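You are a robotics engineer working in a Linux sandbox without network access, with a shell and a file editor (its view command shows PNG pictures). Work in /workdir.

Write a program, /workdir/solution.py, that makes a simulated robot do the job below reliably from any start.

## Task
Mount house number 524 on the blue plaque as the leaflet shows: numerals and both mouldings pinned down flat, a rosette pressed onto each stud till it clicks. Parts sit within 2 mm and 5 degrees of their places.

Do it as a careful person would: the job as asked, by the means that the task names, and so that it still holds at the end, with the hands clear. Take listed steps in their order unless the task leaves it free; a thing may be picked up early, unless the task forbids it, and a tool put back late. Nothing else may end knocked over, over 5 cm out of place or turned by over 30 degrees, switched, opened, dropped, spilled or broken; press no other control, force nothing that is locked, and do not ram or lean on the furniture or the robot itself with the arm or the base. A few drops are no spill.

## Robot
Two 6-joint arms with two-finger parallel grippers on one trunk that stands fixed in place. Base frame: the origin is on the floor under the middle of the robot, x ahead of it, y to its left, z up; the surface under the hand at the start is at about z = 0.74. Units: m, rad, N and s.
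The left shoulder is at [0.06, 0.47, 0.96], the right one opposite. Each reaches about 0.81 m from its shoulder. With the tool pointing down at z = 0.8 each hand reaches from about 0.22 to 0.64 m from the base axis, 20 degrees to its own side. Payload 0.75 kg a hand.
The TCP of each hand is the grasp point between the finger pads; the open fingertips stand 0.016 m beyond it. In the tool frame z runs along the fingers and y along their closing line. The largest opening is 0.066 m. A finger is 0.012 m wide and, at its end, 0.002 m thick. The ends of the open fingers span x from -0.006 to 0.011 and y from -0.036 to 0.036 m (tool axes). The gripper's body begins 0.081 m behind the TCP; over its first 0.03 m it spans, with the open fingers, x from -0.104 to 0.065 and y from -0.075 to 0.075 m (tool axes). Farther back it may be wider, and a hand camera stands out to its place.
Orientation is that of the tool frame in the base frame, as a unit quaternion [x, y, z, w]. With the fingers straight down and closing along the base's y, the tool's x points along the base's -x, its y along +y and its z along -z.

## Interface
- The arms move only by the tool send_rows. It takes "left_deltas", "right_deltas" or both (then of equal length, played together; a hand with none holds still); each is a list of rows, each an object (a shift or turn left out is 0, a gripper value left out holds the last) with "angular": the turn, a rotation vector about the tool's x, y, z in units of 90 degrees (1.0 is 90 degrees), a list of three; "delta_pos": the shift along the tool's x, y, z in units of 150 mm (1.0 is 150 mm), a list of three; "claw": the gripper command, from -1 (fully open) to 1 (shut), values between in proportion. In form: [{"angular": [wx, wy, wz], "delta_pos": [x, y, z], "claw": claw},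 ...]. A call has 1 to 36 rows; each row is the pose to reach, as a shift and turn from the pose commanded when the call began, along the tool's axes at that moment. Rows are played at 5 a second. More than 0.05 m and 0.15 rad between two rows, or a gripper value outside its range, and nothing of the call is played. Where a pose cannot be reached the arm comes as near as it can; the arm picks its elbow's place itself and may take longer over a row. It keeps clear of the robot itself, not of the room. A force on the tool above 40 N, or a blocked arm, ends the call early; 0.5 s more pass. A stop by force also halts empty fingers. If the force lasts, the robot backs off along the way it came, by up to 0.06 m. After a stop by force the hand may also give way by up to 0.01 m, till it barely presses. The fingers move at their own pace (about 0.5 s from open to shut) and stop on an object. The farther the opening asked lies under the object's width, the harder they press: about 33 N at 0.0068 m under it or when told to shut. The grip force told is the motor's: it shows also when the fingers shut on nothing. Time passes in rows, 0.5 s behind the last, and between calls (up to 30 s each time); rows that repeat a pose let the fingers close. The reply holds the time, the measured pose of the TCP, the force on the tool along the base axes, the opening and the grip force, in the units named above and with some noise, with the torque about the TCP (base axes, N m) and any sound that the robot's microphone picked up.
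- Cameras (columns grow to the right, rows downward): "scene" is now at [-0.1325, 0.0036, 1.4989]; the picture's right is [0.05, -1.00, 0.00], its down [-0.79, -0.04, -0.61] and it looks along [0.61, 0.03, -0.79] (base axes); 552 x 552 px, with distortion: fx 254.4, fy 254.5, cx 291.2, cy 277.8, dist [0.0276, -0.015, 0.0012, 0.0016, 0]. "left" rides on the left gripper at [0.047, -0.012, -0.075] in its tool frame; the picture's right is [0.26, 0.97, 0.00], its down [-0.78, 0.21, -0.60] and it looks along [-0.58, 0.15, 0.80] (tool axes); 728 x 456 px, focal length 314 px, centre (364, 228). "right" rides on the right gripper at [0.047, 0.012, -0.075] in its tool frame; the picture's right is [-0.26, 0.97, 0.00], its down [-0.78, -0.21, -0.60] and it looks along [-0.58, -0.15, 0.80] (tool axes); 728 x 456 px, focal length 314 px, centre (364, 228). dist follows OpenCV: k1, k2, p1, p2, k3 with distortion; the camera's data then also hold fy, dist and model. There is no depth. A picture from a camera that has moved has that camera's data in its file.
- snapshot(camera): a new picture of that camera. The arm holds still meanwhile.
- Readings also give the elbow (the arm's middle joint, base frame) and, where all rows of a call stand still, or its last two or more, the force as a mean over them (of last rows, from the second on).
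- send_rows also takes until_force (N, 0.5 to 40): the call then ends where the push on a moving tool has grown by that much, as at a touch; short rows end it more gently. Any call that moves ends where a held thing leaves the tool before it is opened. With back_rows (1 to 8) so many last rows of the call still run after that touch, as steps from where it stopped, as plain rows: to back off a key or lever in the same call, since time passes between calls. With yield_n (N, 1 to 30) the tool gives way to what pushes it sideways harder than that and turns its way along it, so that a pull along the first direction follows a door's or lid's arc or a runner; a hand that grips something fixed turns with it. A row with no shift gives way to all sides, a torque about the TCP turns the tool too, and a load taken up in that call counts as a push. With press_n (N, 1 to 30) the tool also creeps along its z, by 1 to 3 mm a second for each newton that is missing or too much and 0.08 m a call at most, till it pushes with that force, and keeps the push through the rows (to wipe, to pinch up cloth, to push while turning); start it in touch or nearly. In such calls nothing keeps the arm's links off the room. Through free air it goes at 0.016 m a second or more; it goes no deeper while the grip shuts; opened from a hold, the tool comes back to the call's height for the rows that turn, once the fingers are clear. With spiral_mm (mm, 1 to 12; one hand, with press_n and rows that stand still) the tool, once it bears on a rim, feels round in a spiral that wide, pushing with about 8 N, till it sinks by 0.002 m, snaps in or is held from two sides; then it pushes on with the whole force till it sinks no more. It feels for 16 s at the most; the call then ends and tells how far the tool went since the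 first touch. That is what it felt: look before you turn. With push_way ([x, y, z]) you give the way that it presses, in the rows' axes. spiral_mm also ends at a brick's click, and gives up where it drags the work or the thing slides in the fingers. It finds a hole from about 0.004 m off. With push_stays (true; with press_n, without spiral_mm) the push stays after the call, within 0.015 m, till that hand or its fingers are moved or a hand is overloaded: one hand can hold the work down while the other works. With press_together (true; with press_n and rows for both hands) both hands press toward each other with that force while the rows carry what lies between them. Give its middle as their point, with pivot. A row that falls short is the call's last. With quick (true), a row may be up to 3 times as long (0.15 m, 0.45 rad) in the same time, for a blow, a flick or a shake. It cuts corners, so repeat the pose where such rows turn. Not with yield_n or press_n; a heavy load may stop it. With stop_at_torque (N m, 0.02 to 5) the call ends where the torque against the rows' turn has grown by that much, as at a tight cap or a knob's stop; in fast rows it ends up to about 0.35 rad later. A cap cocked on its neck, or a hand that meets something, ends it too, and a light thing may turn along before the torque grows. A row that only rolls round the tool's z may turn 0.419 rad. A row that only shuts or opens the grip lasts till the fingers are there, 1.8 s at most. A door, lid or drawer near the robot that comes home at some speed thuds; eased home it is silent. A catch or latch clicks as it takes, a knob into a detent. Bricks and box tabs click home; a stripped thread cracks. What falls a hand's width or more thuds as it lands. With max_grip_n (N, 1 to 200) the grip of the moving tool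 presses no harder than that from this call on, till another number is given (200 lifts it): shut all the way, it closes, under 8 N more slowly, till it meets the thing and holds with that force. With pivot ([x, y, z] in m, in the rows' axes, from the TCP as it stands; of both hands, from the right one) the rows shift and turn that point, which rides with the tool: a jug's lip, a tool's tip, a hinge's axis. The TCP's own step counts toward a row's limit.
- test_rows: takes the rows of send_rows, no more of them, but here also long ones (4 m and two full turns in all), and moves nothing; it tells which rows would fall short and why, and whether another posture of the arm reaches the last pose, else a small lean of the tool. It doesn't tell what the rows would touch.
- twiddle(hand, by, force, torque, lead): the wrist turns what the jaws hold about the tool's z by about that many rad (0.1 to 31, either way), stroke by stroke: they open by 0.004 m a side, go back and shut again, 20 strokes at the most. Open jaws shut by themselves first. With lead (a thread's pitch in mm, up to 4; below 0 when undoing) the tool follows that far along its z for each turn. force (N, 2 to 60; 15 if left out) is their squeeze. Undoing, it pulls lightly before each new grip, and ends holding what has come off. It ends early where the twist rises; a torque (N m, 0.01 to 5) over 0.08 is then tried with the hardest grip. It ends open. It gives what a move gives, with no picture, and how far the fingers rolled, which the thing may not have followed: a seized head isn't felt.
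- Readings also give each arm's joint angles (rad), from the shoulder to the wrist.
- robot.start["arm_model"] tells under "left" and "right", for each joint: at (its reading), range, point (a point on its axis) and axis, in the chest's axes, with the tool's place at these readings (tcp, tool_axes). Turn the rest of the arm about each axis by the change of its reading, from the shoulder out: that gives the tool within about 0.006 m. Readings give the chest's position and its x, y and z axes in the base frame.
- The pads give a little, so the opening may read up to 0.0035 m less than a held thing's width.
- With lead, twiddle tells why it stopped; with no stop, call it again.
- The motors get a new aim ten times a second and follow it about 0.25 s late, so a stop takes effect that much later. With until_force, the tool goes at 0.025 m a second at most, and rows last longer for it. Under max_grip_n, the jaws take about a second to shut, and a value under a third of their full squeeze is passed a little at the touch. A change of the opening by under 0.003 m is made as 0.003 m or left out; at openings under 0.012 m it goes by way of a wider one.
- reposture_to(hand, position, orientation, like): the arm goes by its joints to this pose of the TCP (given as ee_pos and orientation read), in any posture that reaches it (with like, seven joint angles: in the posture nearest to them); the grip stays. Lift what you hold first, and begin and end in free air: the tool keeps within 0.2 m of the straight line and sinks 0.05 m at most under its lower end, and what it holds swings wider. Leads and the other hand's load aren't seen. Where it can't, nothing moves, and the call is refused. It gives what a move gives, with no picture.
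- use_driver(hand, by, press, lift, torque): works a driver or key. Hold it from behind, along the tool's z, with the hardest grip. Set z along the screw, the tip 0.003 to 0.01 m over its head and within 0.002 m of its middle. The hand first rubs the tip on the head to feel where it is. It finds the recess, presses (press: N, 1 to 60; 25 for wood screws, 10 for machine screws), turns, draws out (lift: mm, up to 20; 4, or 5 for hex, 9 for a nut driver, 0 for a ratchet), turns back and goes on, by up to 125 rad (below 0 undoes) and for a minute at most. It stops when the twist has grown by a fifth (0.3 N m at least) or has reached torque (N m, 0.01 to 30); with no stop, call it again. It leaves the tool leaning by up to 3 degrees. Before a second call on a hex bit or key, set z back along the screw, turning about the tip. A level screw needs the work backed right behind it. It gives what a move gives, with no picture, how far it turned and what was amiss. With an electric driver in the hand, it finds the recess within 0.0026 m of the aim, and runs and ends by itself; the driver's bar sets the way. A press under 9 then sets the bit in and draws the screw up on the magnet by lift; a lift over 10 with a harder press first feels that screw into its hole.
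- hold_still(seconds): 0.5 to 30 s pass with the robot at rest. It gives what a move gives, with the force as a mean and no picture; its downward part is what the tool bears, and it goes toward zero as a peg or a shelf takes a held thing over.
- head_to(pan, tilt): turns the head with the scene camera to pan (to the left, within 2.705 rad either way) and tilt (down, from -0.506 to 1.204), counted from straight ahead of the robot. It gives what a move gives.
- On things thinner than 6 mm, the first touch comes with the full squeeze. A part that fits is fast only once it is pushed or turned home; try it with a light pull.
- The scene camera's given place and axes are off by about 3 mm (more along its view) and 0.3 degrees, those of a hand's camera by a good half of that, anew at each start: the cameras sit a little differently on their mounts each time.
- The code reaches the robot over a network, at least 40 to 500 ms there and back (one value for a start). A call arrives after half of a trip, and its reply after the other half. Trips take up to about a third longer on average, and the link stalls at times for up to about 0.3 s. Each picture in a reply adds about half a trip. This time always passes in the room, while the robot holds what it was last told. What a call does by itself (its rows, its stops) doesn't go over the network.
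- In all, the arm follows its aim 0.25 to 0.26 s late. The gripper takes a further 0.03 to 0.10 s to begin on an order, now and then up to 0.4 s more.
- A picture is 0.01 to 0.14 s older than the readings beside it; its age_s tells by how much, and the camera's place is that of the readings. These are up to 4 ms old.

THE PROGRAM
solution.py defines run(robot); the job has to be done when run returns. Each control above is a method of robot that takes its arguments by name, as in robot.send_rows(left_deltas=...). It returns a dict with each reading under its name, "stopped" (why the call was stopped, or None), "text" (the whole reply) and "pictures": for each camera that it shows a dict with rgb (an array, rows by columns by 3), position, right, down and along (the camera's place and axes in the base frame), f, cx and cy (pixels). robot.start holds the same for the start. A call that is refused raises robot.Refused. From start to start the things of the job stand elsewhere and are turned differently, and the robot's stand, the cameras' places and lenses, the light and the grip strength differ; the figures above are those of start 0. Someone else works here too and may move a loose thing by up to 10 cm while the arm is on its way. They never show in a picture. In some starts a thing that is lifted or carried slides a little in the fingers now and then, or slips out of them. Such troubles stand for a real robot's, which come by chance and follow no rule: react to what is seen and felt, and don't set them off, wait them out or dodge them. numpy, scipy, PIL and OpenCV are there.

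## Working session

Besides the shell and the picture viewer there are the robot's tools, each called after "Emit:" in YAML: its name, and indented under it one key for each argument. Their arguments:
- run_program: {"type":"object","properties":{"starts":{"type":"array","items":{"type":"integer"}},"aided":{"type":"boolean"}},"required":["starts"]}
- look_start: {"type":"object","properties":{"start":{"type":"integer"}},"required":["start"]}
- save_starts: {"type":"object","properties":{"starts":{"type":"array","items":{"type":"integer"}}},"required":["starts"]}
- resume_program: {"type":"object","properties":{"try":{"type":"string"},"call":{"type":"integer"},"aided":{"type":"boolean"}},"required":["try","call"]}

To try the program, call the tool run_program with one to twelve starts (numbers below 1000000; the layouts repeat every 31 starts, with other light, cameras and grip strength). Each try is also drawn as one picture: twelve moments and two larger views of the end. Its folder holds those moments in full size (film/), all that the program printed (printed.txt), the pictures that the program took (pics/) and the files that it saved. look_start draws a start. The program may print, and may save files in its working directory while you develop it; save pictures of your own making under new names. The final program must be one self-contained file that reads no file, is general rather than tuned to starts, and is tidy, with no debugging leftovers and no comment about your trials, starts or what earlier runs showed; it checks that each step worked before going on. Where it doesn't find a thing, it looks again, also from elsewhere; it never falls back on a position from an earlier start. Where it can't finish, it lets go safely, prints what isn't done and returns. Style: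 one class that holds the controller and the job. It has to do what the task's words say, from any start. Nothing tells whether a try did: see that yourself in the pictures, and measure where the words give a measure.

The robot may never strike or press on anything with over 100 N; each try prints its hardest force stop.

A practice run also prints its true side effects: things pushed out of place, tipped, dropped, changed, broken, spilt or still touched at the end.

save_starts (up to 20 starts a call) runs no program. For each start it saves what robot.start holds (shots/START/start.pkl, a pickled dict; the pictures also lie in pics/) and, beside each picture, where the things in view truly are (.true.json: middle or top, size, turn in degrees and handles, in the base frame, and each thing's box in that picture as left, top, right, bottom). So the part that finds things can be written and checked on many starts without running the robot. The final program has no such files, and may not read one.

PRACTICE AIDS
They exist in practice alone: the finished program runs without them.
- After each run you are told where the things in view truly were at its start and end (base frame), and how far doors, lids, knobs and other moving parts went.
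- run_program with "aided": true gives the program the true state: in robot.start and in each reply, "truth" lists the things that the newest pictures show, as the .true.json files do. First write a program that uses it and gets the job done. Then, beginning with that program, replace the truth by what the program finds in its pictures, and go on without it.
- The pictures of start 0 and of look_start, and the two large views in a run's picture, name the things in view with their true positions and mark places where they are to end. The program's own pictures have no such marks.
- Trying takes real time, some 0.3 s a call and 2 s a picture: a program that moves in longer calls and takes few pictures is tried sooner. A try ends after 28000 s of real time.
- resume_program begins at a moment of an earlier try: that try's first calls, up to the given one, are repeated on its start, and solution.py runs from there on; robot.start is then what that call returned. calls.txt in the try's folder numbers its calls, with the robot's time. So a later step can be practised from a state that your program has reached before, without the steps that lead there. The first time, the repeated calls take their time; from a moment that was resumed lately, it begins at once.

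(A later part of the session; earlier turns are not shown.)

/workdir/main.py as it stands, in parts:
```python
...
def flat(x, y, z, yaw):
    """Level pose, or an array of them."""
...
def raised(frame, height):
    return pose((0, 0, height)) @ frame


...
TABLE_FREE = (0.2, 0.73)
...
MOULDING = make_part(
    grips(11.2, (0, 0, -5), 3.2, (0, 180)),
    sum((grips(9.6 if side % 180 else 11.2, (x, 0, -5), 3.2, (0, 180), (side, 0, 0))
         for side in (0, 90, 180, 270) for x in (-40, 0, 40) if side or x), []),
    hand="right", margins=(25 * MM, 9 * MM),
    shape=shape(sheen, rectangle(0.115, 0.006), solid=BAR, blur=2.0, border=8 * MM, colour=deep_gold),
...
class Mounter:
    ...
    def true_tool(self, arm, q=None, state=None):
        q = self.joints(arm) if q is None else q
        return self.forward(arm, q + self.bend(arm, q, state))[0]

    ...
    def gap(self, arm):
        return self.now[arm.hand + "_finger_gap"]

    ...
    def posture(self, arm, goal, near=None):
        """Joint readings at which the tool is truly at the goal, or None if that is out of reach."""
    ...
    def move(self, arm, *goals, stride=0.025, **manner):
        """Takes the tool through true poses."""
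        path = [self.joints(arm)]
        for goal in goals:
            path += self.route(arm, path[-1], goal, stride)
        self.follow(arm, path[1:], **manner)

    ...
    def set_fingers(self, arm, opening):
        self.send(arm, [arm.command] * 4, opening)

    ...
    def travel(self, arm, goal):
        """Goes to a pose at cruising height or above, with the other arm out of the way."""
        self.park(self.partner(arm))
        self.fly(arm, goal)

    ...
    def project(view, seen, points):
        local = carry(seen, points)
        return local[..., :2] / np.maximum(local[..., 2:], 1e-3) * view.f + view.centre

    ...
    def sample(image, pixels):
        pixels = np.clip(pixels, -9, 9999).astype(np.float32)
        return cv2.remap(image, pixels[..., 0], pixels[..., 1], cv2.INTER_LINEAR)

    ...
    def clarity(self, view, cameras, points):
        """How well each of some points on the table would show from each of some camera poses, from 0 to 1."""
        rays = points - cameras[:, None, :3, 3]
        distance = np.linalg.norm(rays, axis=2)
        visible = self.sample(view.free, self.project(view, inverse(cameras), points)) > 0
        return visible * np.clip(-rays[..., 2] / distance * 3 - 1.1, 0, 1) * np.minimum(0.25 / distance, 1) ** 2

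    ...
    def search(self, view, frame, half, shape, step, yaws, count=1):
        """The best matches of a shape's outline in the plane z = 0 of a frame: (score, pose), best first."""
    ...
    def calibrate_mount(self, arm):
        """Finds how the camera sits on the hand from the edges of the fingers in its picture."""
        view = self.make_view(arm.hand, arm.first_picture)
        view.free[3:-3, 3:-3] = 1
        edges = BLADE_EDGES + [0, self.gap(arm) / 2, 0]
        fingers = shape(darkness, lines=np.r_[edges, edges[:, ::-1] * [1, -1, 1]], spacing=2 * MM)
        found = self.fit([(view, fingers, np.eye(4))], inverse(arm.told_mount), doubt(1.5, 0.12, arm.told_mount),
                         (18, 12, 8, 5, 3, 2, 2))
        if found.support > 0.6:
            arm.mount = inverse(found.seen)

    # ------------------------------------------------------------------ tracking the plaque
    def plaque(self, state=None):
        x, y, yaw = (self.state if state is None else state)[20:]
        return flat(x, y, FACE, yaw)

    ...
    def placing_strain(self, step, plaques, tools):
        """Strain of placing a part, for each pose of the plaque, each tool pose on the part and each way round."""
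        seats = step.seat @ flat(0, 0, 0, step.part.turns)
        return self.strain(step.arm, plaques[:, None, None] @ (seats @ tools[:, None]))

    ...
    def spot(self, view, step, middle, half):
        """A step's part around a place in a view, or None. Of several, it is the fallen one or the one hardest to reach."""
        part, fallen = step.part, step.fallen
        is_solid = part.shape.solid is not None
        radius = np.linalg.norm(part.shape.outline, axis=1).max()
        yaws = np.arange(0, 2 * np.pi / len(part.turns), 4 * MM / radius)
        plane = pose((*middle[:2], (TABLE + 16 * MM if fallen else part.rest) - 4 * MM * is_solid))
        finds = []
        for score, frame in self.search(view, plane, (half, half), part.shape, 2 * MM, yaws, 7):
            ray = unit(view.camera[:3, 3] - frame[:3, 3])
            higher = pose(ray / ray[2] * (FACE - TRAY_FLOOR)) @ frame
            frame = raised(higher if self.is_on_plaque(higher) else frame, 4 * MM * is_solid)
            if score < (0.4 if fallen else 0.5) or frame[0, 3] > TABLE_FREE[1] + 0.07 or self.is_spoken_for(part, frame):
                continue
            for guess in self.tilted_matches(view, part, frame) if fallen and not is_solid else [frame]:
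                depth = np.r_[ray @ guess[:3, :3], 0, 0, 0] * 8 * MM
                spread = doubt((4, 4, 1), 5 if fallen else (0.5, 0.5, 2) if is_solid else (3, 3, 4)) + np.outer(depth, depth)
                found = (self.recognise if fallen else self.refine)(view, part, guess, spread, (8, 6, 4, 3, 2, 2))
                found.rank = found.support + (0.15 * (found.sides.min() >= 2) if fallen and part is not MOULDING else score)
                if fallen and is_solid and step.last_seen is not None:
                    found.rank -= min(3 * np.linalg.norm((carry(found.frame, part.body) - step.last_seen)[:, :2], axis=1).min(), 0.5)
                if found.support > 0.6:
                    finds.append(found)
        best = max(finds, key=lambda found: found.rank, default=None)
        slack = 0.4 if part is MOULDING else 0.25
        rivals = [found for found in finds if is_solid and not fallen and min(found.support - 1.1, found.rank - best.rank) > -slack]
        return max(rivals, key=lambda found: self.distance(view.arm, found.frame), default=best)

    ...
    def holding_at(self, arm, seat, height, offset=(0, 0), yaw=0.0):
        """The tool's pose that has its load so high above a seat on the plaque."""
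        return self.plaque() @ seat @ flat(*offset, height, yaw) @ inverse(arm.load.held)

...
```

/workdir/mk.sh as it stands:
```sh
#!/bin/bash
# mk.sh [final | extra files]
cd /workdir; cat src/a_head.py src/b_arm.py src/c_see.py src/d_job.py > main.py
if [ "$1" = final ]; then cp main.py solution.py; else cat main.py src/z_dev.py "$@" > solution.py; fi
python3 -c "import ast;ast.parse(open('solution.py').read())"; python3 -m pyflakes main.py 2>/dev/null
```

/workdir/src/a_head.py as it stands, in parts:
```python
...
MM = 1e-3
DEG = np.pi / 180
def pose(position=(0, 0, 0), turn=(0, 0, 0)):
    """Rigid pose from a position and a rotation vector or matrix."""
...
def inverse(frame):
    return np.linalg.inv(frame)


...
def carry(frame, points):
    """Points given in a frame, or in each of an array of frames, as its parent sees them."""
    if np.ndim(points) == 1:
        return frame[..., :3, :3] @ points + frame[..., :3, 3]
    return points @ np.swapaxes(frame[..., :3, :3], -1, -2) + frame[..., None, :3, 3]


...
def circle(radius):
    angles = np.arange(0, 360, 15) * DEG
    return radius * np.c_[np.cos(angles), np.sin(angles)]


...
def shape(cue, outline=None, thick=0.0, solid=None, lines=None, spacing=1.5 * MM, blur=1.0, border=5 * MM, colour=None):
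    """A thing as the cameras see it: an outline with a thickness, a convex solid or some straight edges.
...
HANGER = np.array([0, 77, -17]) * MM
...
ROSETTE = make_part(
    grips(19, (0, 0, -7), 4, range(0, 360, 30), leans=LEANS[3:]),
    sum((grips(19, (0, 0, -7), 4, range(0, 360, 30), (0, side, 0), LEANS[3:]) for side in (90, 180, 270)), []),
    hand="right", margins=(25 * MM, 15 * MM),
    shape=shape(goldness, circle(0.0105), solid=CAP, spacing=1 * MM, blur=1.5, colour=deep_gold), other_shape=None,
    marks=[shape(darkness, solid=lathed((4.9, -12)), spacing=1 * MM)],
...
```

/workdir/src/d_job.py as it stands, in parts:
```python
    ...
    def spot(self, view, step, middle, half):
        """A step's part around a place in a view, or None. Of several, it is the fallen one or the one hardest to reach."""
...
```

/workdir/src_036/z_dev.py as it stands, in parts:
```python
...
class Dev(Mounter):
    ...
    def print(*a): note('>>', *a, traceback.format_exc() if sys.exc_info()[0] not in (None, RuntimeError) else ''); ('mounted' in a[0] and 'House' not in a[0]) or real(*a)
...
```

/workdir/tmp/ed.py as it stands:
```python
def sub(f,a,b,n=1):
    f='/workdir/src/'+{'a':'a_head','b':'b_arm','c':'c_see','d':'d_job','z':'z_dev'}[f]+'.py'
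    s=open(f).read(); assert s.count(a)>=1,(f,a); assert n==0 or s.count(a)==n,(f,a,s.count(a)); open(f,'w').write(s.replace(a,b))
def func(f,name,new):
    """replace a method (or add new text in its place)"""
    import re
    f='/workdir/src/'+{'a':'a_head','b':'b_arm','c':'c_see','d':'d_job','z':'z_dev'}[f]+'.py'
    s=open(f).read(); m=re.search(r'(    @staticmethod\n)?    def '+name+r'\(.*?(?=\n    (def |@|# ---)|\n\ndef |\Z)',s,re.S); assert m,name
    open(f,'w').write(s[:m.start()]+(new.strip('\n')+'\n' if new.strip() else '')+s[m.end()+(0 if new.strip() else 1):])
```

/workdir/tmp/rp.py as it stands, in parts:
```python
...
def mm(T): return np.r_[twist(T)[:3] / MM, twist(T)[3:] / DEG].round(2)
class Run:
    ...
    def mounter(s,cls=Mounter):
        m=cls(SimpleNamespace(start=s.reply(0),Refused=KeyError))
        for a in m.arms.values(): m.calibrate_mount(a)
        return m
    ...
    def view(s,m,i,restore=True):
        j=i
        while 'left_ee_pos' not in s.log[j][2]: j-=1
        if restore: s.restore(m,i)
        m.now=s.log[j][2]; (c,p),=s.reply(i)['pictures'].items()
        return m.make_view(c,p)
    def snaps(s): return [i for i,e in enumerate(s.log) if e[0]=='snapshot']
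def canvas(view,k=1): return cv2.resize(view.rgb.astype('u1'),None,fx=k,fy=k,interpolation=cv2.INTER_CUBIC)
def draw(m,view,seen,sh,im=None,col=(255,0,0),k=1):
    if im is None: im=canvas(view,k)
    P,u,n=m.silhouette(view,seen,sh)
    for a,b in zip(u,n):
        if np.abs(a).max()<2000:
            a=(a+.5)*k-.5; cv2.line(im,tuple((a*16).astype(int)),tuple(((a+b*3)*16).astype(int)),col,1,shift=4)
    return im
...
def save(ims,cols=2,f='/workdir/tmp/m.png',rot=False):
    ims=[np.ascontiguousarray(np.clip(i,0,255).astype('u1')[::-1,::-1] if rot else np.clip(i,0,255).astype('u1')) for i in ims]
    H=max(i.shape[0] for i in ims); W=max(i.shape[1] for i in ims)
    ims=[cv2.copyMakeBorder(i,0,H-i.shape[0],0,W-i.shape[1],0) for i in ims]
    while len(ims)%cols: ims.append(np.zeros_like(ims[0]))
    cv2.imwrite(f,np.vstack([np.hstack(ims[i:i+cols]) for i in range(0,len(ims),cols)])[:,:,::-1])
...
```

```bash
cd /workdir/tmp; cat > t13.py <<'E'
from rp import *
class M(Mounter):
    def is_spoken_for(self, part, frame):
        place = carry(inverse(self.plaque()), frame[:3, 3])
        taken = [(step.seat, step.part.shape.outline) for step in self.steps if step.done and step.part is part]
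        return any(np.all(np.abs(place - seat[:3, 3])[:2] < np.abs(outline).max(0) + 8 * MM) for seat, outline in taken + [(pose(HANGER), circle(0.008))])
ims=[]
for n,s,a,b,k in ((36,29,880,960,7),(36,12,150,230,2)):
    r=Run(n,s); m=r.mounter(M); got=0
    for j in [j for j in r.snaps() if a<=j<=b]:
        v=r.view(m,j)
        if not v.arm: continue
        st=m.steps[r.log[j][3]['step']]; st.fallen=True
        if not (m.clarity(v,v.camera[None],m.plaque()[None,:3,3])>0).any(): continue
        f=m.spot(v,st,carry(v.camera,np.array([0,-0.03,0.28])),0.28)
        print(n,s,j,st.name,f and (round(f.support,2),f.count,mm(inverse(m.plaque())@f.frame)))
        if got<3 and (f or j>(a+b)/2):
            im=canvas(v); got+=1
            if f: draw(m,v,f.seen,st.part.shape,im)
            ims.append(im)
save(ims,2,rot=True)
E
time python3 t13.py
```

```text
36 29 882 upper right rosette (0.98, 88, array([140.24,  43.85,  11.86,  -0.86,  -0.56,  81.77]))
36 29 905 lower right rosette (0.66, 59, array([33.56, 50.57, 21.25, -0.62,  1.19, 81.73]))
36 29 908 lower right rosette (0.7, 50, array([ 59.39, -56.87,   6.41,  78.88, -44.54,  48.15]))
36 29 910 lower right rosette None
36 29 920 lower right rosette None
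36 29 943 lower right rosette None
36 29 946 lower right rosette (0.66, 41, array([-60.65, -56.56,   8.9 ,  65.71, -67.3 ,  70.3 ]))
36 29 948 lower right rosette None
36 29 957 lower right rosette (0.82, 74, array([33.65, 52.39, 18.43,  0.81, -1.22, 81.72]))
36 12 157 numeral 4 (0.84, 169, array([-50.59,  -8.63,  23.35,  11.55,   7.76,   9.4 ]))
36 12 163 numeral 4 (0.82, 165, array([-49.65,  -9.03,  25.44,  11.95,   5.51,   8.48]))
36 12 165 numeral 4 (0.99, 200, array([-50.4 ,  -9.63,  25.21,  13.28,   3.6 ,   8.4 ]))
36 12 172 numeral 4 (0.92, 112, array([-53.24, -13.46,  20.8 ,  10.02,   4.16,   9.22]))
36 12 179 numeral 4 (0.93, 187, array([-51.16, -10.7 ,  24.11,  12.75,   2.26,   9.08]))
36 12 186 numeral 4 None
36 12 188 numeral 4 (0.84, 110, array([-72.98, -10.98,  11.17,   7.66,   8.29,  14.08]))
36 12 194 numeral 4 (0.82, 166, array([-50.05,  -8.68,  25.24,   8.58,   4.49,  10.  ]))
36 12 200 numeral 4 (0.82, 165, array([-50.41,  -8.74,  24.74,  12.35,   6.08,   8.38]))
36 12 202 numeral 4 (0.79, 159, array([-47.92, -15.06,  18.45,  13.54,   3.08,  12.71]))
36 12 204 numeral 4 (0.97, 195, array([-50.33, -10.9 ,  25.93,   9.65,  -2.4 ,   7.78]))
36 12 221 numeral 4 (0.92, 185, array([-48.48,  -6.14,  26.73,  11.3 ,   4.55,   8.79]))
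36 12 223 numeral 4 (0.88, 122, array([-54.66,  -7.18,  16.93,  15.06,   6.16,   7.79]))
36 12 227 numeral 4 (0.9, 182, array([-50.61, -10.62,  24.02,  10.02,   4.77,   9.35]))
real	1m5.158s
user	1m4.915s
sys	0m0.225s
```

View /workdir/tmp/m.png

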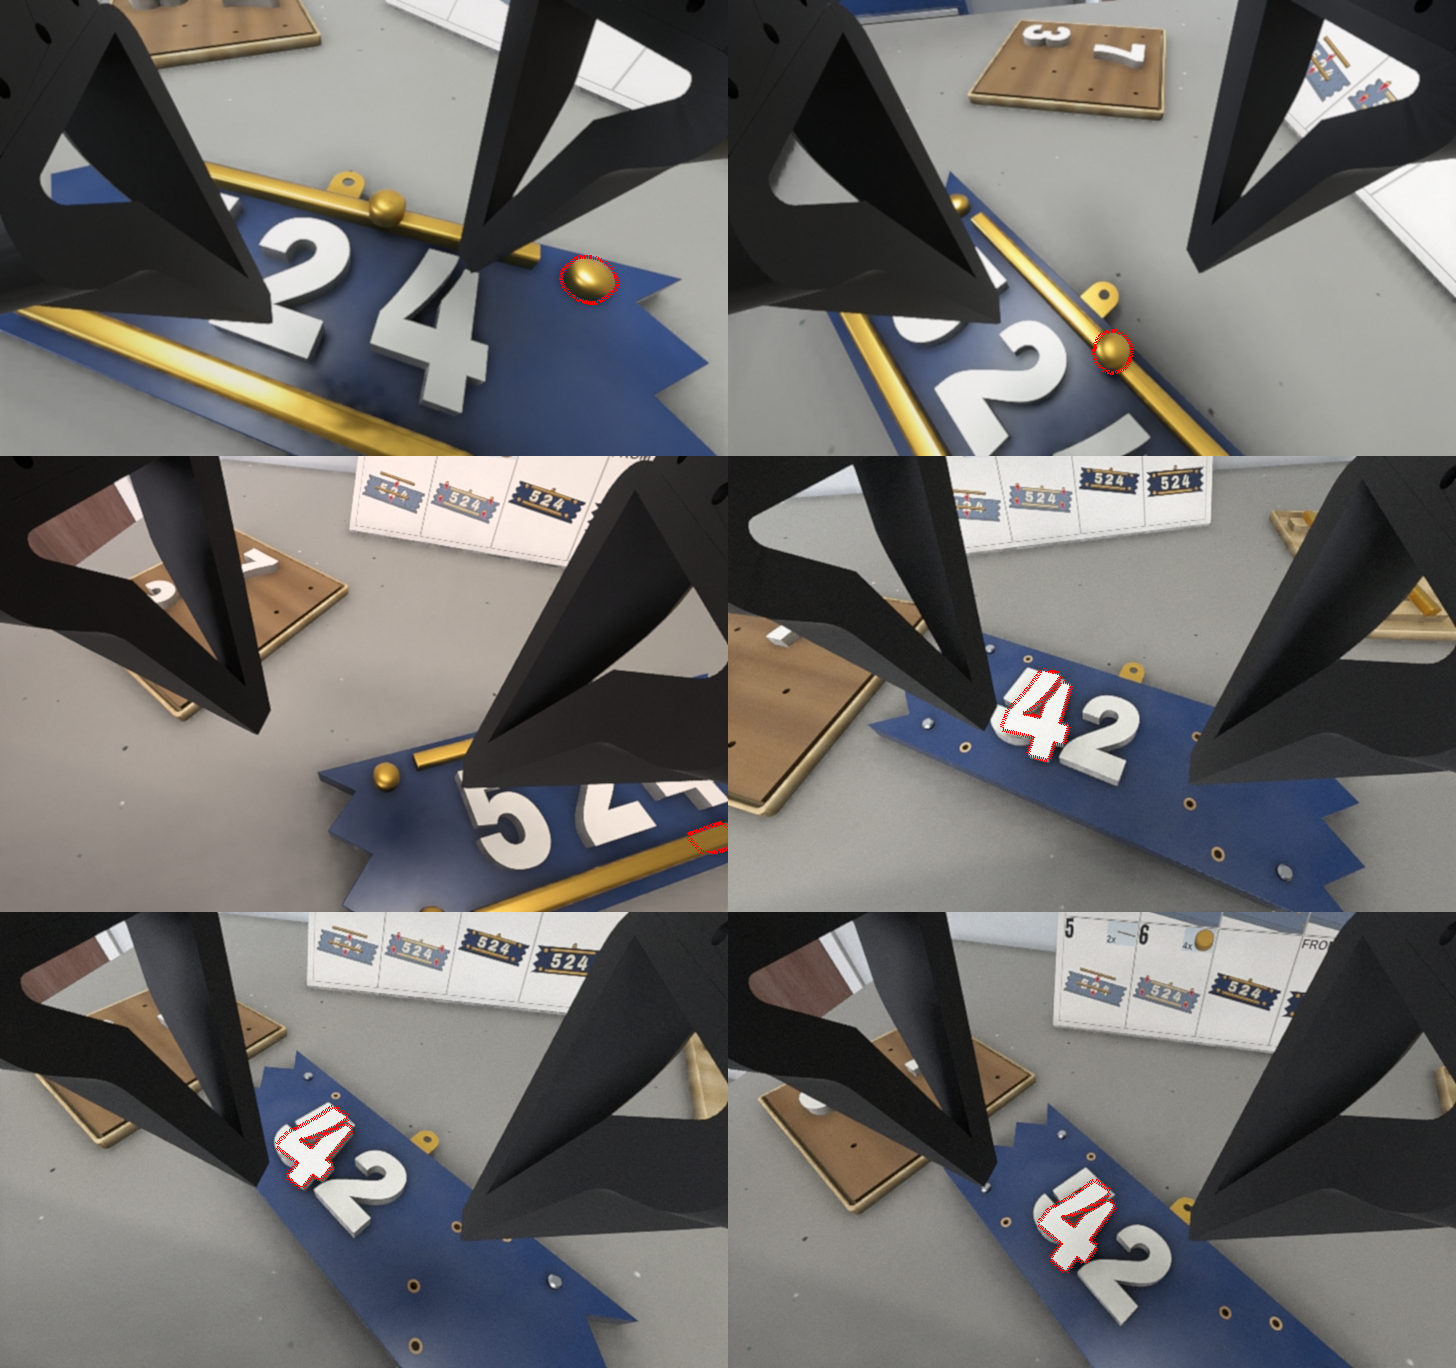

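```bash
cd /workdir/tmp; cat > e2.py <<'E'
from ed import *
func('d','is_spoken_for','''
    def is_spoken_for(self, part, frame):
        """Whether a part fitted at a pose is rather the hanger or a mounted part. An unlike part may lie on top of that."""
        middle = carry(inverse(self.plaque()) @ frame, np.array([0, 0, part.body[:, 2].min() / 2]))
        taken = [(step.seat[:3, 3], step.part.shape.outline, np.inf if step.part is part else 1 * MM)
                 for step in self.steps if step.done and step.part.shape.colour is part.shape.colour]
        return any(np.all(middle - top < np.r_[np.abs(outline).max(0) + 8 * MM, above]) and
                   np.all((top - middle)[:2] < np.abs(outline).max(0) + 8 * MM)
                   for top, outline, above in taken + [(HANGER, circle(0.008), np.inf)])
''')
sub('d','''        return any(np.all(middle - top < np.r_[np.abs(outline).max(0) + 8 * MM, above]) and
                   np.all((top - middle)[:2] < np.abs(outline).max(0) + 8 * MM)
''','''        return any(np.all(np.abs(middle - top)[:2] < np.abs(outline).max(0) + 8 * MM) and middle[2] < top[2] + above
''')
sub('d','''            if score < (0.4 if fallen else 0.5) or frame[0, 3] > TABLE_FREE[1] + 0.07 or self.is_spoken_for(part, frame):
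                continue
''','''            unlikely = score < (0.4 if fallen else 0.5) or frame[0, 3] > TABLE_FREE[1] + 0.07
            if unlikely or self.is_spoken_for(part, raised(frame, 0.02 * fallen)):
                continue
''')
sub('d','''                if found.support > 0.6:
                    finds.append(found)
''','''                if found.support > 0.6 and not self.is_spoken_for(part, found.frame):
                    finds.append(found)
''')
E
python3 e2.py; cd ..; cat > expM.py <<'E'

class Ex(Dev):
    """drops parts over mounted ones"""
    def place(m, arm, step):
        if not hasattr(m, 'rng'): m.rng = np.random.default_rng(int(P.start['left_ee_pos'][0] * 1e4) + int(P.start['right_ee_pos'][1] * -1e4)); m.dropped = []
        done = [s for s in m.steps if s.done and s.part.shape.colour is step.part.shape.colour and s.part is not step.part]
        if step.name in m.dropped or not done or len(m.dropped) >= 4: return super().place(arm, step)
        m.dropped.append(step.name); rng = m.rng
        strain = m.placing_strain(step, m.plaque()[None], inverse(arm.load.held)[None])[0, 0]
        t = done[rng.integers(len(done))]
        p = t.seat[:3, 3] + (rng.uniform(-1, 1, 3) * ((0.02, 0.02, 0) if t.part is not MOULDING else (0.08, 0.002, 0)))
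        goal = m.holding_at(arm, pose(p) @ flat(0, 0, 0, step.part.turns[strain.argmin()]), 0.04 if t.part is not MOULDING else 0.025)
        if m.posture(arm, goal) is None: return super().place(arm, step)
        m.travel(arm, goal); m.set_fingers(arm, min(m.gap(arm) + 0.008, 0.066)); m.move(arm, raised(m.true_tool(arm), 0.02))
        m.set_fingers(arm, 0)
        raise RuntimeError(f'TEST DROP')
E
sed -n '/def spot/,$p' expL.py >> expM.py; ./mk.sh expM.py; grep -n -A9 "def is_spoken_for" main.py
```

```text
1158:    def is_spoken_for(self, part, frame):
1159-        """Whether a part fitted at a pose is rather the hanger or a mounted part. An unlike part may lie on top of that."""
1160-        middle = carry(inverse(self.plaque()) @ frame, np.array([0, 0, part.body[:, 2].min() / 2]))
1161-        taken = [(step.seat[:3, 3], step.part.shape.outline, np.inf if step.part is part else 1 * MM)
1162-                 for step in self.steps if step.done and step.part.shape.colour is part.shape.colour]
1163-        return any(np.all(np.abs(middle - top)[:2] < np.abs(outline).max(0) + 8 * MM) and middle[2] < top[2] + above
1164-                   for top, outline, above in taken + [(HANGER, circle(0.008), np.inf)])
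1165-
1166-    def marks_shown(self, view, part, found):
1167-        """How well the marks on a part's underside bear out a fitted pose; below 0 if they should show and do not."""
```

Emit:
run_program:
  starts: [3,12,20]
  aided: true

```text
start 3: the program ran to its end; ended at 1454 s after 728 calls; force stops 0; side effects: none; picture: runs/038_start3/film.png
truly, at the start (base frame, m): blue house plaque middle [0.521, 0.086, 0.752], turned -90.0 degrees; numeral five middle [0.622, 0.357, 0.755], turned -84.0 degrees; numeral two middle [0.508, 0.381, 0.755], turned -84.0 degrees; numeral four middle [0.605, 0.512, 0.755], turned -84.0 degrees; gold moulding middle [0.577, -0.225, 0.755], turned 5.0 degrees; gold moulding middle [0.582, -0.28, 0.755], turned 5.0 degrees; gold rosette middle [0.503, -0.363, 0.75], turned 95.0 degrees; gold rosette middle [0.56, -0.358, 0.75], turned 95.0 degrees; gold rosette middle [0.618, -0.352, 0.75], turned 95.0 degrees; gold rosette middle [0.676, -0.346, 0.75], turned 95.0 degrees; trim tray middle [0.584, -0.295, 0.747], turned -85.0 degrees
truly, at the end (base frame, m): blue house plaque middle [0.364, -0.118, 0.752], turned -99.0 degrees; numeral five middle [0.363, -0.047, 0.76], turned -99.0 degrees; numeral two middle [0.352, -0.117, 0.76], turned -99.0 degrees; numeral four middle [0.342, -0.186, 0.76], turned -99.0 degrees; gold moulding middle [0.403, -0.125, 0.76], turned 81.0 degrees; gold moulding middle [0.302, -0.108, 0.76], turned 81.0 degrees; gold rosette middle [0.376, -0.262, 0.765], turned 124.0 degrees; gold rosette middle [0.329, 0.029, 0.765], turned 146.0 degrees; gold rosette middle [0.42, 0.015, 0.765], turned -176.0 degrees; gold rosette middle [0.285, -0.248, 0.765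], turned -125.0 degrees; orange t-shirt middle [0.499, -0.546, 0.771], its own corners (two of the hem, then the upper outer ends) [[0.416, -0.535, 0.742], [0.492, -0.517, 0.741], [0.513, -0.638, 0.741], [0.436, -0.467, 0.743]], the middle of its top edge [0.589, -0.592, 0.742], 18% lying open; numeral three middle [0.5, 0.465, 0.755], turned -84.0 degrees; numeral tray middle [0.559, 0.429, 0.747], turned -84.0 degrees; numeral seven middle [0.614, 0.435, 0.755], turned -84.0 degrees; trim tray middle [0.586, -0.299, 0.747], turned -84.0 degrees
numeral 2: TEST DROP; trying again
numeral 4: TEST DROP; trying again
numeral 4: the grip missed the part; trying again
upper left rosette: TEST DROP; trying again
lower left rosette: TEST DROP; trying again
upper right rosette: the part is no longer where it was; trying again
lower right rosette: the part is no longer where it was; trying again
lower right rosette: the part is no longer where it was; trying again
lower right rosette: the part is no longer where it was; trying again
lower right rosette: the part is not to be found; trying again
lower right rosette: the part is not to be found; trying again
lower right rosette: the part is no longer where it was; trying again
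lower right rosette: the part is not to be found; trying again
lower right rosette: the part is no longer where it was; trying again
lower right rosette: the part is no longer where it was; trying again
lower right rosette: the part is no longer where it was; trying again
House number 524 is mounted.

start 12: the program ran to its end; ended at 1665 s after 536 calls; force stops 0; side effects: none; picture: runs/038_start12/film.png
truly, at the start (base frame, m): blue house plaque middle [0.517, -0.022, 0.752], turned -88.0 degrees; numeral five middle [0.535, 0.256, 0.755], turned -114.0 degrees; numeral two middle [0.449, 0.333, 0.755], turned -114.0 degrees; numeral four middle [0.598, 0.398, 0.755], turned -114.0 degrees; gold moulding middle [0.591, -0.325, 0.755], turned -12.0 degrees; gold moulding middle [0.58, -0.379, 0.755], turned -12.0 degrees; gold rosette middle [0.48, -0.434, 0.75], turned 78.0 degrees; gold rosette middle [0.537, -0.446, 0.75], turned 78.0 degrees; gold rosette middle [0.593, -0.458, 0.75], turned 78.0 degrees; gold rosette middle [0.65, -0.47, 0.75], turned 78.0 degrees; trim tray middle [0.577, -0.393, 0.747], turned -102.0 degrees; orange t-shirt middle [0.497, -0.64, 0.775], its own corners (two of the hem, then the upper outer ends) [[0.416, -0.635, 0.742], [0.492, -0.617, 0.741], [0.513, -0.738, 0.741], [0.436, -0.567, 0.743]], the middle of its top edge [0.589, -0.693, 0.742], 17% lying open; numeral tray middle [0.516, 0.349, 0.747], turned -114.0 degrees; numeral seven middle [0.566, 0.327, 0.755], turned -114.0 degrees
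truly, at the end (base frame, m): blue house plaque middle [0.355, 0.063, 0.752], turned -110.0 degrees; numeral five middle [0.368, 0.133, 0.76], turned -110.0 degrees; numeral two middle [0.344, 0.067, 0.76], turned -110.0 degrees; numeral four middle [0.355, 0.1, 0.779], turned -16.0 degrees; gold moulding middle [0.591, -0.325, 0.755], turned -12.0 degrees; gold moulding middle [0.58, -0.379, 0.755], turned -12.0 degrees; gold rosette middle [0.537, -0.446, 0.75], turned 78.0 degrees; gold rosette middle [0.593, -0.458, 0.75], turned 78.0 degrees; gold rosette middle [0.65, -0.47, 0.75], turned 78.0 degrees; orange t-shirt middle [0.497, -0.64, 0.775], its own corners (two of the hem, then the upper outer ends) [[0.416, -0.635, 0.742], [0.492, -0.617, 0.741], [0.513, -0.738, 0.741], [0.436, -0.567, 0.743]], the middle of its top edge [0.589, -0.693, 0.742], 17% lying open; numeral three middle [0.483, 0.41, 0.755], turned -114.0 degrees; numeral tray middle [0.516, 0.349, 0.747], turned -114.0 degrees; trim tray middle [0.577, -0.393, 0.747], turned -102.0 degrees; numeral seven middle [0.566, 0.327, 0.755], turned -114.0 degrees
numeral 2: TEST DROP; trying again
numeral 4: TEST DROP; trying again
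numeral 4: the part is not to be found; trying again
numeral 4: the part is no longer where it was; trying again
numeral 4: the part is not to be found; trying again
numeral 4: the part is no longer where it was; trying again
numeral 4: the part is no longer where it was; trying again
numeral 4: the part is not to be found; trying again
numeral 4: the part is not to be found; trying again
numeral 4: the part is not to be found; trying again
numeral 4: the part is not to be found; trying again
numeral 4: the part is not to be found; trying again
numeral 4: the part is not to be found; trying again
Not done: numeral 4, upper moulding, lower moulding, upper left rosette, upper right rosette, lower left rosette, lower right rosette

start 20: the program ran to its end; ended at 771 s after 442 calls; force stops 0; side effects: none; picture: runs/038_start20/film.png
truly, at the start (base frame, m): blue house plaque middle [0.446, -0.101, 0.752], turned 174.0 degrees; numeral five middle [0.615, 0.22, 0.755], turned -77.0 degrees; numeral two middle [0.499, 0.231, 0.755], turned -77.0 degrees; numeral four middle [0.581, 0.372, 0.755], turned -77.0 degrees; gold moulding middle [0.579, -0.308, 0.755], turned 5.0 degrees; gold moulding middle [0.584, -0.363, 0.755], turned 5.0 degrees; gold rosette middle [0.504, -0.445, 0.75], turned 95.0 degrees; gold rosette middle [0.562, -0.44, 0.75], turned 95.0 degrees; gold rosette middle [0.619, -0.435, 0.75], turned 95.0 degrees; gold rosette middle [0.677, -0.43, 0.75], turned 95.0 degrees; trim tray middle [0.585, -0.378, 0.747], turned -85.0 degrees; orange t-shirt middle [0.497, -0.64, 0.775], its own corners (two of the hem, then the upper outer ends) [[0.416, -0.635, 0.742], [0.492, -0.617, 0.741], [0.513, -0.738, 0.741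], [0.436, -0.567, 0.743]], the middle of its top edge [0.589, -0.693, 0.742], 17% lying open; numeral three middle [0.481, 0.313, 0.755], turned -77.0 degrees; numeral tray middle [0.544, 0.284, 0.747], turned -77.0 degrees
truly, at the end (base frame, m): blue house plaque middle [0.405, -0.148, 0.752], turned 171.0 degrees; numeral five middle [0.476, -0.147, 0.76], turned 172.0 degrees; numeral two middle [0.407, -0.137, 0.76], turned 171.0 degrees; numeral four middle [0.338, -0.127, 0.76], turned 172.0 degrees; gold moulding middle [0.415, -0.086, 0.76], turned -9.0 degrees; gold moulding middle [0.4, -0.187, 0.76], turned -9.0 degrees; gold rosette middle [0.275, -0.071, 0.765], turned 151.0 degrees; gold rosette middle [0.262, -0.162, 0.765], turned -57.0 degrees; gold rosette middle [0.539, -0.203, 0.765], turned 63.0 degrees; orange t-shirt middle [0.497, -0.64, 0.775], its own corners (two of the hem, then the upper outer ends) [[0.416, -0.635, 0.742], [0.492, -0.617, 0.741], [0.513, -0.738, 0.741], [0.436, -0.567, 0.743]], the middle of its top edge [0.589, -0.693, 0.742], 17% lying open; numeral three middle [0.481, 0.313, 0.755], turned -77.0 degrees; trim tray middle [0.585, -0.378, 0.747], turned -85.0 degrees; numeral tray middle [0.544, 0.284, 0.747], turned -77.0 degrees; numeral seven middle [0.598, 0.296, 0.755], turned -77.0 degrees
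numeral 2: TEST DROP; trying again
numeral 4: TEST DROP; trying again
lower left rosette: TEST DROP; trying again
upper left rosette: TEST DROP; trying again
House number 524 is mounted.
```

```bash
cd /workdir; sed -n '/===== upper right rosette/,$p' runs/038_start3/notes.txt | grep "spot sup\|recognise\|>>\|grip " | cut -c1-135 | head -60; echo; sed -n '/===== numeral 4/,$p' runs/038_start12/notes.txt | grep "spot sup\|recognise\|>>\|grip \|refine" | cut -c1-135 | head -24
```

```text
 387   spot sup 0.71 n 64 sides [13 28 24 21] [ 401.4 -129.6  777.3    0.5    1.    21.6]
 387 grip right 66 placer right lean 0 tilt 0 strain 0.03 0.68
 390   recognise sup 0.44 n 40 sides [ 5 20 15  9] [ 400.8 -128.6  781.8    0.1    1.5   21.5] tilt 1 [(1, 0.44, 0.5), (179, 0.46, 0.14
 390 >> upper right rosette: the part is no longer where it was; trying again 
 393   spot sup 1.00 n 89 sides [34 35 24 20] [ 504.6 -370.8  754.4    0.7    0.3   21.7]
 393 grip right 66 placer right lean 0 tilt 0 strain 0.01 0.68
 396   recognise sup 0.96 n 86 sides [21 29 27 21] [ 503.9 -370.9  754.2   -0.1    0.8   21.9] tilt 1 [(1, 0.96, 1.02), (179, 0.94, 0.6
 425 >> upper right rosette: mounted 
 447   spot sup 0.65 n 37 sides [33  0  9  7] [ 586.9 -591.7  750.5  -90.4   -0.8   -0.1]
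 447 grip right 126 placer left lean 90 tilt 90 strain 0.07 inf
 450   recognise sup 0.26 n 23 sides [17  1  3  6] [ 585.8 -598.   756.3   -0.8    1.9    0.5] tilt 2 [(91, 0.15, 0.15), (90, 0.15, 0.0
 450 >> lower right rosette: the part is no longer where it was; trying again 
 454   spot sup 0.72 n 65 sides [17 29 18 14] [ 401.4 -128.9  780.5   -0.3    1.1   21.5]
 454 grip right 68 placer right lean 16 tilt 0 strain 0.68 2.15
 457   recognise sup 0.47 n 42 sides [11 14 17 12] [ 401.8 -128.4  780.4   -0.     0.8   21.5] tilt 1 [(1, 0.47, 0.53), (179, 0.49, 0.1
 457 >> lower right rosette: the part is no longer where it was; trying again 
 480   spot sup 0.65 n 59 sides [17 30 17 15] [ 398.2 -483.7  755.7    0.7    1.3   -0.3]
 480 grip right 32 placer right lean 16 tilt 0 strain 1.38 2.15
 483   recognise sup 0.36 n 31 sides [12  6  1 22] [ 392.  -479.4  746.5   -0.3  -88.3   -1.6] tilt 88 [(4, 0.32, 0.38), (178, 0.18, -0
 483 >> lower right rosette: the part is no longer where it was; trying again 
 520 >> lower right rosette: the part is not to be found; trying again 
 557 >> lower right rosette: the part is not to be found; trying again 
 585   spot sup 0.68 n 61 sides [19 28 15 18] [ 397.9 -483.9  756.3    1.6    0.3   22. ]
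 585 grip right 26 placer right lean 16 tilt 0 strain 1.45 2.15
 588   recognise sup 0.34 n 30 sides [ 8 12  1 19] [ 393.1 -480.3  748.4  -28.   -87.4   16.8] tilt 91 [(2, 0.37, 0.43), (177, 0.33, 0.
 588 >> lower right rosette: the part is no longer where it was; trying again 
 625 >> lower right rosette: the part is not to be found; trying again 
 647   spot sup 0.65 n 36 sides [23  3 16  7] [ 543.6 -498.9  751.1   41.4  -82.    -4.4]
 647 grip right 260 placer left lean 106 tilt 92 strain 0.79 inf
 651   recognise sup 0.18 n 16 sides [7 2 1 9] [ 548.3 -497.1  759.1    0.6   -1.5   -6. ] tilt 2 [(92, 0.22, 0.02), (88, 0.17, 0.11), 
 651 >> lower right rosette: the part is no longer where it was; trying again 
 655   spot sup 0.81 n 73 sides [24 32 27 20] [ 401.  -128.7  781.2    0.6    0.1    0. ]
 655 grip right 2 placer right lean 16 tilt 0 strain 0.67 2.15
 658   recognise sup 0.49 n 44 sides [ 7 14  9 20] [ 400.5 -128.1  783.2    0.8   -0.6   -0.2] tilt 1 [(1, 0.49, 0.55), (179, 0.49, 0.1
 658 >> lower right rosette: the part is no longer where it was; trying again 
 681   spot sup 0.63 n 58 sides [18 33 14  9] [ 398.  -483.6  755.8    1.2    1.    22. ]
 681 grip right 43 placer right lean 8 tilt 0 strain 1.92 2.75
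 685   recognise sup 0.40 n 34 sides [ 0 25 15  7] [ 403.9 -473.8  743.5  -58.    68.6   18.5] tilt 89 [(1, 0.22, 0.28), (178, 0.24, -0
 685 >> lower right rosette: the part is no longer where it was; trying again 
 689   spot sup 0.82 n 74 sides [23 29 22 16] [ 401.5 -128.9  780.5   -0.2    0.8   21.5]
 689 grip right 31 placer right lean 8 tilt 0 strain 0.36 2.75
 693   recognise sup 0.72 n 65 sides [20 24 23 19] [ 401.7 -128.9  782.    -0.     0.3   21.9] tilt 0 [(0, 0.72, 0.78), (180, 0.7, 0.38
 723 >> lower right rosette: mounted 
 728 >> House number 524 is mounted. 

 108   spot sup 1.00 n 138 sides [67 39 24  8] [ 596.7  396.3  764.3   -0.1    0.5 -114.3]
 108 grip left 12 placer left lean 0 tilt 0 strain 0.0 0.12
 111   refine pick sup 0.77 n 155 sides [68 63 14 10] [ 595.5  397.5  766.5   -0.2   -1.2 -114.6] d [-0.6 -1.6  2.1  1.2 -0.8 -0.3]
 114   refine pick sup 0.73 n 148 sides [66 57 14 11] [ 595.2  397.7  766.6    0.4   -1.3 -114.6] d [-0.  -0.4  0.1  0.4  0.4  0.1]
 123 >> numeral 4: TEST DROP; trying again 
 161 >> numeral 4: the part is not to be found; trying again 
 194   spot sup 0.65 n 48 sides [ 0 33  0 15] [482.7 212.2 787.8  19.8  14.7 116. ]
 194 grip left 3 placer left lean 0 tilt 21 strain 1.25 0.33
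 197   recognise sup 0.02 n 5 sides [2 1 0 2] [483.8 214.4 786.8  19.8  14.4 115.6] tilt 21 [(21, 0.02, 0.08)]
 197 >> numeral 4: the part is no longer where it was; trying again 
 233 >> numeral 4: the part is not to be found; trying again 
 257   spot sup 0.60 n 59 sides [13 38  1  7] [593.8 315.3 755.   24.7  -2.6  64.6]
 269 grip left 5 placer left lean 16 tilt 23 strain 0.92 1.26
 272   recognise sup 0.27 n 55 sides [10 41  0  4] [590.9 314.7 756.3  22.8  -1.1  61.5] tilt 22 [(22, 0.27, 0.33)]
 272 >> numeral 4: the part is no longer where it was; trying again 
 307   spot sup 0.99 n 174 sides [55 67 20 32] [503.8 287.4 717.6 148.4   6.6 -20.3]
 307 grip left 69 placer right lean 156 tilt 146 strain 0.86 inf
 311   recognise sup 0.01 n 2 sides [0 1 1 0] [507.1 290.5 715.3 148.4   9.  -21. ] tilt 146 [(146, 0.01, -0.04)]
 311 >> numeral 4: the part is no longer where it was; trying again 
 348 >> numeral 4: the part is not to be found; trying again 
 385 >> numeral 4: the part is not to be found; trying again 
 422 >> numeral 4: the part is not to be found; trying again 
 459 >> numeral 4: the part is not to be found; trying again 
 496 >> numeral 4: the part is not to be found; trying again 
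```

```bash
cd /workdir/tmp; cat > t14.py <<'E'
from rp import *
import re
def hue(m,v,part,fr):
    mid=part.body.mean(0); px=m.project(v,inverse(v.camera)@fr,mid+0.6*(part.body-mid))[None]
    rgb=m.sample(v.rgb,px)[m.sample(v.free,px)>0]
    if not len(rgb): return np.nan,np.nan
    l=np.log(rgb+12); return np.median(l[:,0]-l[:,1]), np.median((l[:,0]-l[:,1])/np.maximum(l[:,0]-l[:,2],.3))
T=[];F=[]
for n in (34,35,36,37,38):
  for d in sorted(glob.glob(f'/workdir/runs/{n:03d}_start*')):
    s=int(d.split('start')[1]); r=Run(n,s); m=r.mounter(); cur=''
    for l in open(d+'/notes.txt'):
        if '=====' in l: cur=l
        part=MOULDING if 'moulding' in cur else ROSETTE if 'rosette' in cur else None
        k=re.search(r'spot sup (\S+) .*?sides \[.*?\] \[(.*?)\]',l)
        if part and k:
            i=int(l.split()[0]); p=np.array(k.group(2).split(),float); fr=pose(p[:3]*MM,p[3:]*DEG); j=max(x for x in r.snaps() if x<=i); v=r.view(m,j)
            h=hue(m,v,part,fr); sup=float(k.group(1))
            if sup>0.8: T.append((*h,n,s,j))
            else: print(n,s,j,'M' if part is MOULDING else 'R',sup,p[:3],np.round(h,2))
T=np.array(T); print(len(T),np.nanpercentile(T[:,:2],[0,5,50,95,99,100],axis=0).round(2).T); print(T[np.argsort(-T[:,0])[:6]].round(2))
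E
time python3 t14.py
```

```text
34 40 106 M 0.8 [ 570.  -229.   770.5] [0.21 0.22]
34 43 160 M 0.7 [ 577.  -382.2  769.1] [0.25 0.25]
34 47 116 M 0.76 [ 585.1 -210.6  767. ] [0.2  0.21]
34 47 169 M 0.74 [ 589.5 -263.4  768.1] [0.21 0.22]
35 10 556 R 0.64 [ 453.3 -206.6  753.5] [0.21 0.22]
35 10 731 R 0.62 [ 399.4 -506.4  750.5] [0.39 0.38]
35 10 756 R 0.62 [ 400.2 -505.3  750.2] [0.38 0.38]
35 10 781 R 0.61 [ 400.5 -505.   750.8] [0.39 0.39]
35 10 812 R 0.68 [ 396.9 -473.1  755.5] [0.5  0.39]
35 10 843 R 0.66 [ 396.1 -472.4  755.7] [0.48 0.39]
35 10 872 R 0.68 [ 397.2 -477.3  757.1] [0.44 0.39]
35 10 899 R 0.79 [ 560.9 -566.1  749.1] [0.35 0.43]
35 10 925 R 0.71 [ 575.3 -552.8  749.8] [0.36 0.37]
35 10 994 R 0.77 [ 400.9 -479.1  750.7] [0.4  0.39]
35 10 1019 R 0.68 [ 574.1 -549.5  749.9] [0.37 0.37]
35 25 253 M 0.77 [ 496.  -128.2  752.9] [0.22 0.23]
35 25 259 M 0.71 [ 460.  -126.5  749.6] [0.23 0.24]
35 25 303 M 0.72 [ 533.9 -283.6  752.1] [0.23 0.23]
35 25 358 M 0.74 [ 518.3 -281.1  780.6] [0.29 0.28]
35 25 374 M 0.77 [ 505.9 -280.   781.9] [0.29 0.28]
35 25 390 M 0.74 [ 506.8 -280.   782.5] [0.28 0.27]
35 25 406 M 0.76 [ 503.3 -279.3  782.5] [0.29 0.27]
35 25 446 M 0.79 [ 523.4 -281.3  776.9] [0.28 0.28]
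35 25 470 M 0.79 [ 545.7 -282.9  769.5] [0.27 0.27]
35 29 654 M 0.63 [ 439.  -133.6  774. ] [0.16 0.2 ]
35 29 662 M 0.67 [ 437.1 -128.9  770. ] [0.11 0.17]
35 29 671 M 0.66 [ 437.9 -133.3  773. ] [0.17 0.2 ]
35 29 891 M 0.65 [ 421.5 -134.1  771.4] [0.19 0.2 ]
36 1 165 M 0.8 [ 546.8 -303.2  765. ] [0.19 0.2 ]
36 1 535 R 0.74 [ 501.  -190.7  743.2] [0.23 0.24]
36 29 481 M 0.79 [455.7 -99.7 767.4] [0.18 0.2 ]
36 29 531 M 0.73 [351.2 -13.8 766.4] [0.19 0.21]
36 29 626 M 0.77 [ 592.7 -417.   761.3] [0.19 0.21]
36 29 888 R 0.63 [ 543.5 -615.5  755.8] [0.35 0.38]
36 29 951 R 0.61 [ 548.8 -606.6  749.5] [0.35 0.38]
36 29 1035 R 0.62 [ 555.3 -711.7  749.4] [0.41 0.43]
37 48 127 M 0.71 [ 521.9 -333.1  762.8] [0.19 0.21]
37 51 203 M 0.65 [ 569.4 -309.   763.1] [0.12 0.15]
37 54 186 M 0.8 [ 561.  -374.2  769. ] [0.21 0.22]
37 56 133 M 0.75 [ 561.5 -313.1  767.4] [0.17 0.19]
37 56 147 M 0.8 [ 562.3 -313.7  767.6] [0.17 0.2 ]
37 57 122 M 0.77 [ 613.9 -166.6  764.9] [0.24 0.24]
37 57 155 M 0.64 [ 622.9 -220.8  763.1] [0.2  0.21]
38 20 272 R 0.72 [ 399.4 -171.8  778.4] [0.18 0.19]
38 3 348 R 0.72 [ 401.1 -130.2  778.5] [0.29 0.25]
38 3 354 R 0.69 [ 400.  -128.6  783.1] [0.31 0.26]
38 3 387 R 0.71 [ 401.4 -129.6  777.3] [0.29 0.25]
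38 3 447 R 0.65 [ 586.9 -591.7  750.5] [0.4  0.45]
38 3 454 R 0.72 [ 401.4 -128.9  780.5] [0.29 0.25]
38 3 480 R 0.65 [ 398.2 -483.7  755.7] [0.52 0.41]
38 3 585 R 0.68 [ 397.9 -483.9  756.3] [0.58 0.4 ]
38 3 647 R 0.65 [ 543.6 -498.9  751.1] [0.5  0.41]
38 3 681 R 0.63 [ 398.  -483.6  755.8] [0.53 0.41]
244 [[0.   0.14 0.21 0.29 0.31 0.32]
 [0.01 0.16 0.22 0.27 0.28 0.29]]
[[  0.32   0.27  35.    25.   424.  ]
 [  0.32   0.27  35.    25.   345.  ]
 [  0.32   0.27  38.     3.   393.  ]
 [  0.31   0.27  38.     3.   357.  ]
 [  0.3    0.28  38.     3.   283.  ]
 [  0.29   0.25  38.     3.   655.  ]]
real	0m11.381s
user	0m10.507s
sys	0m0.359s
```

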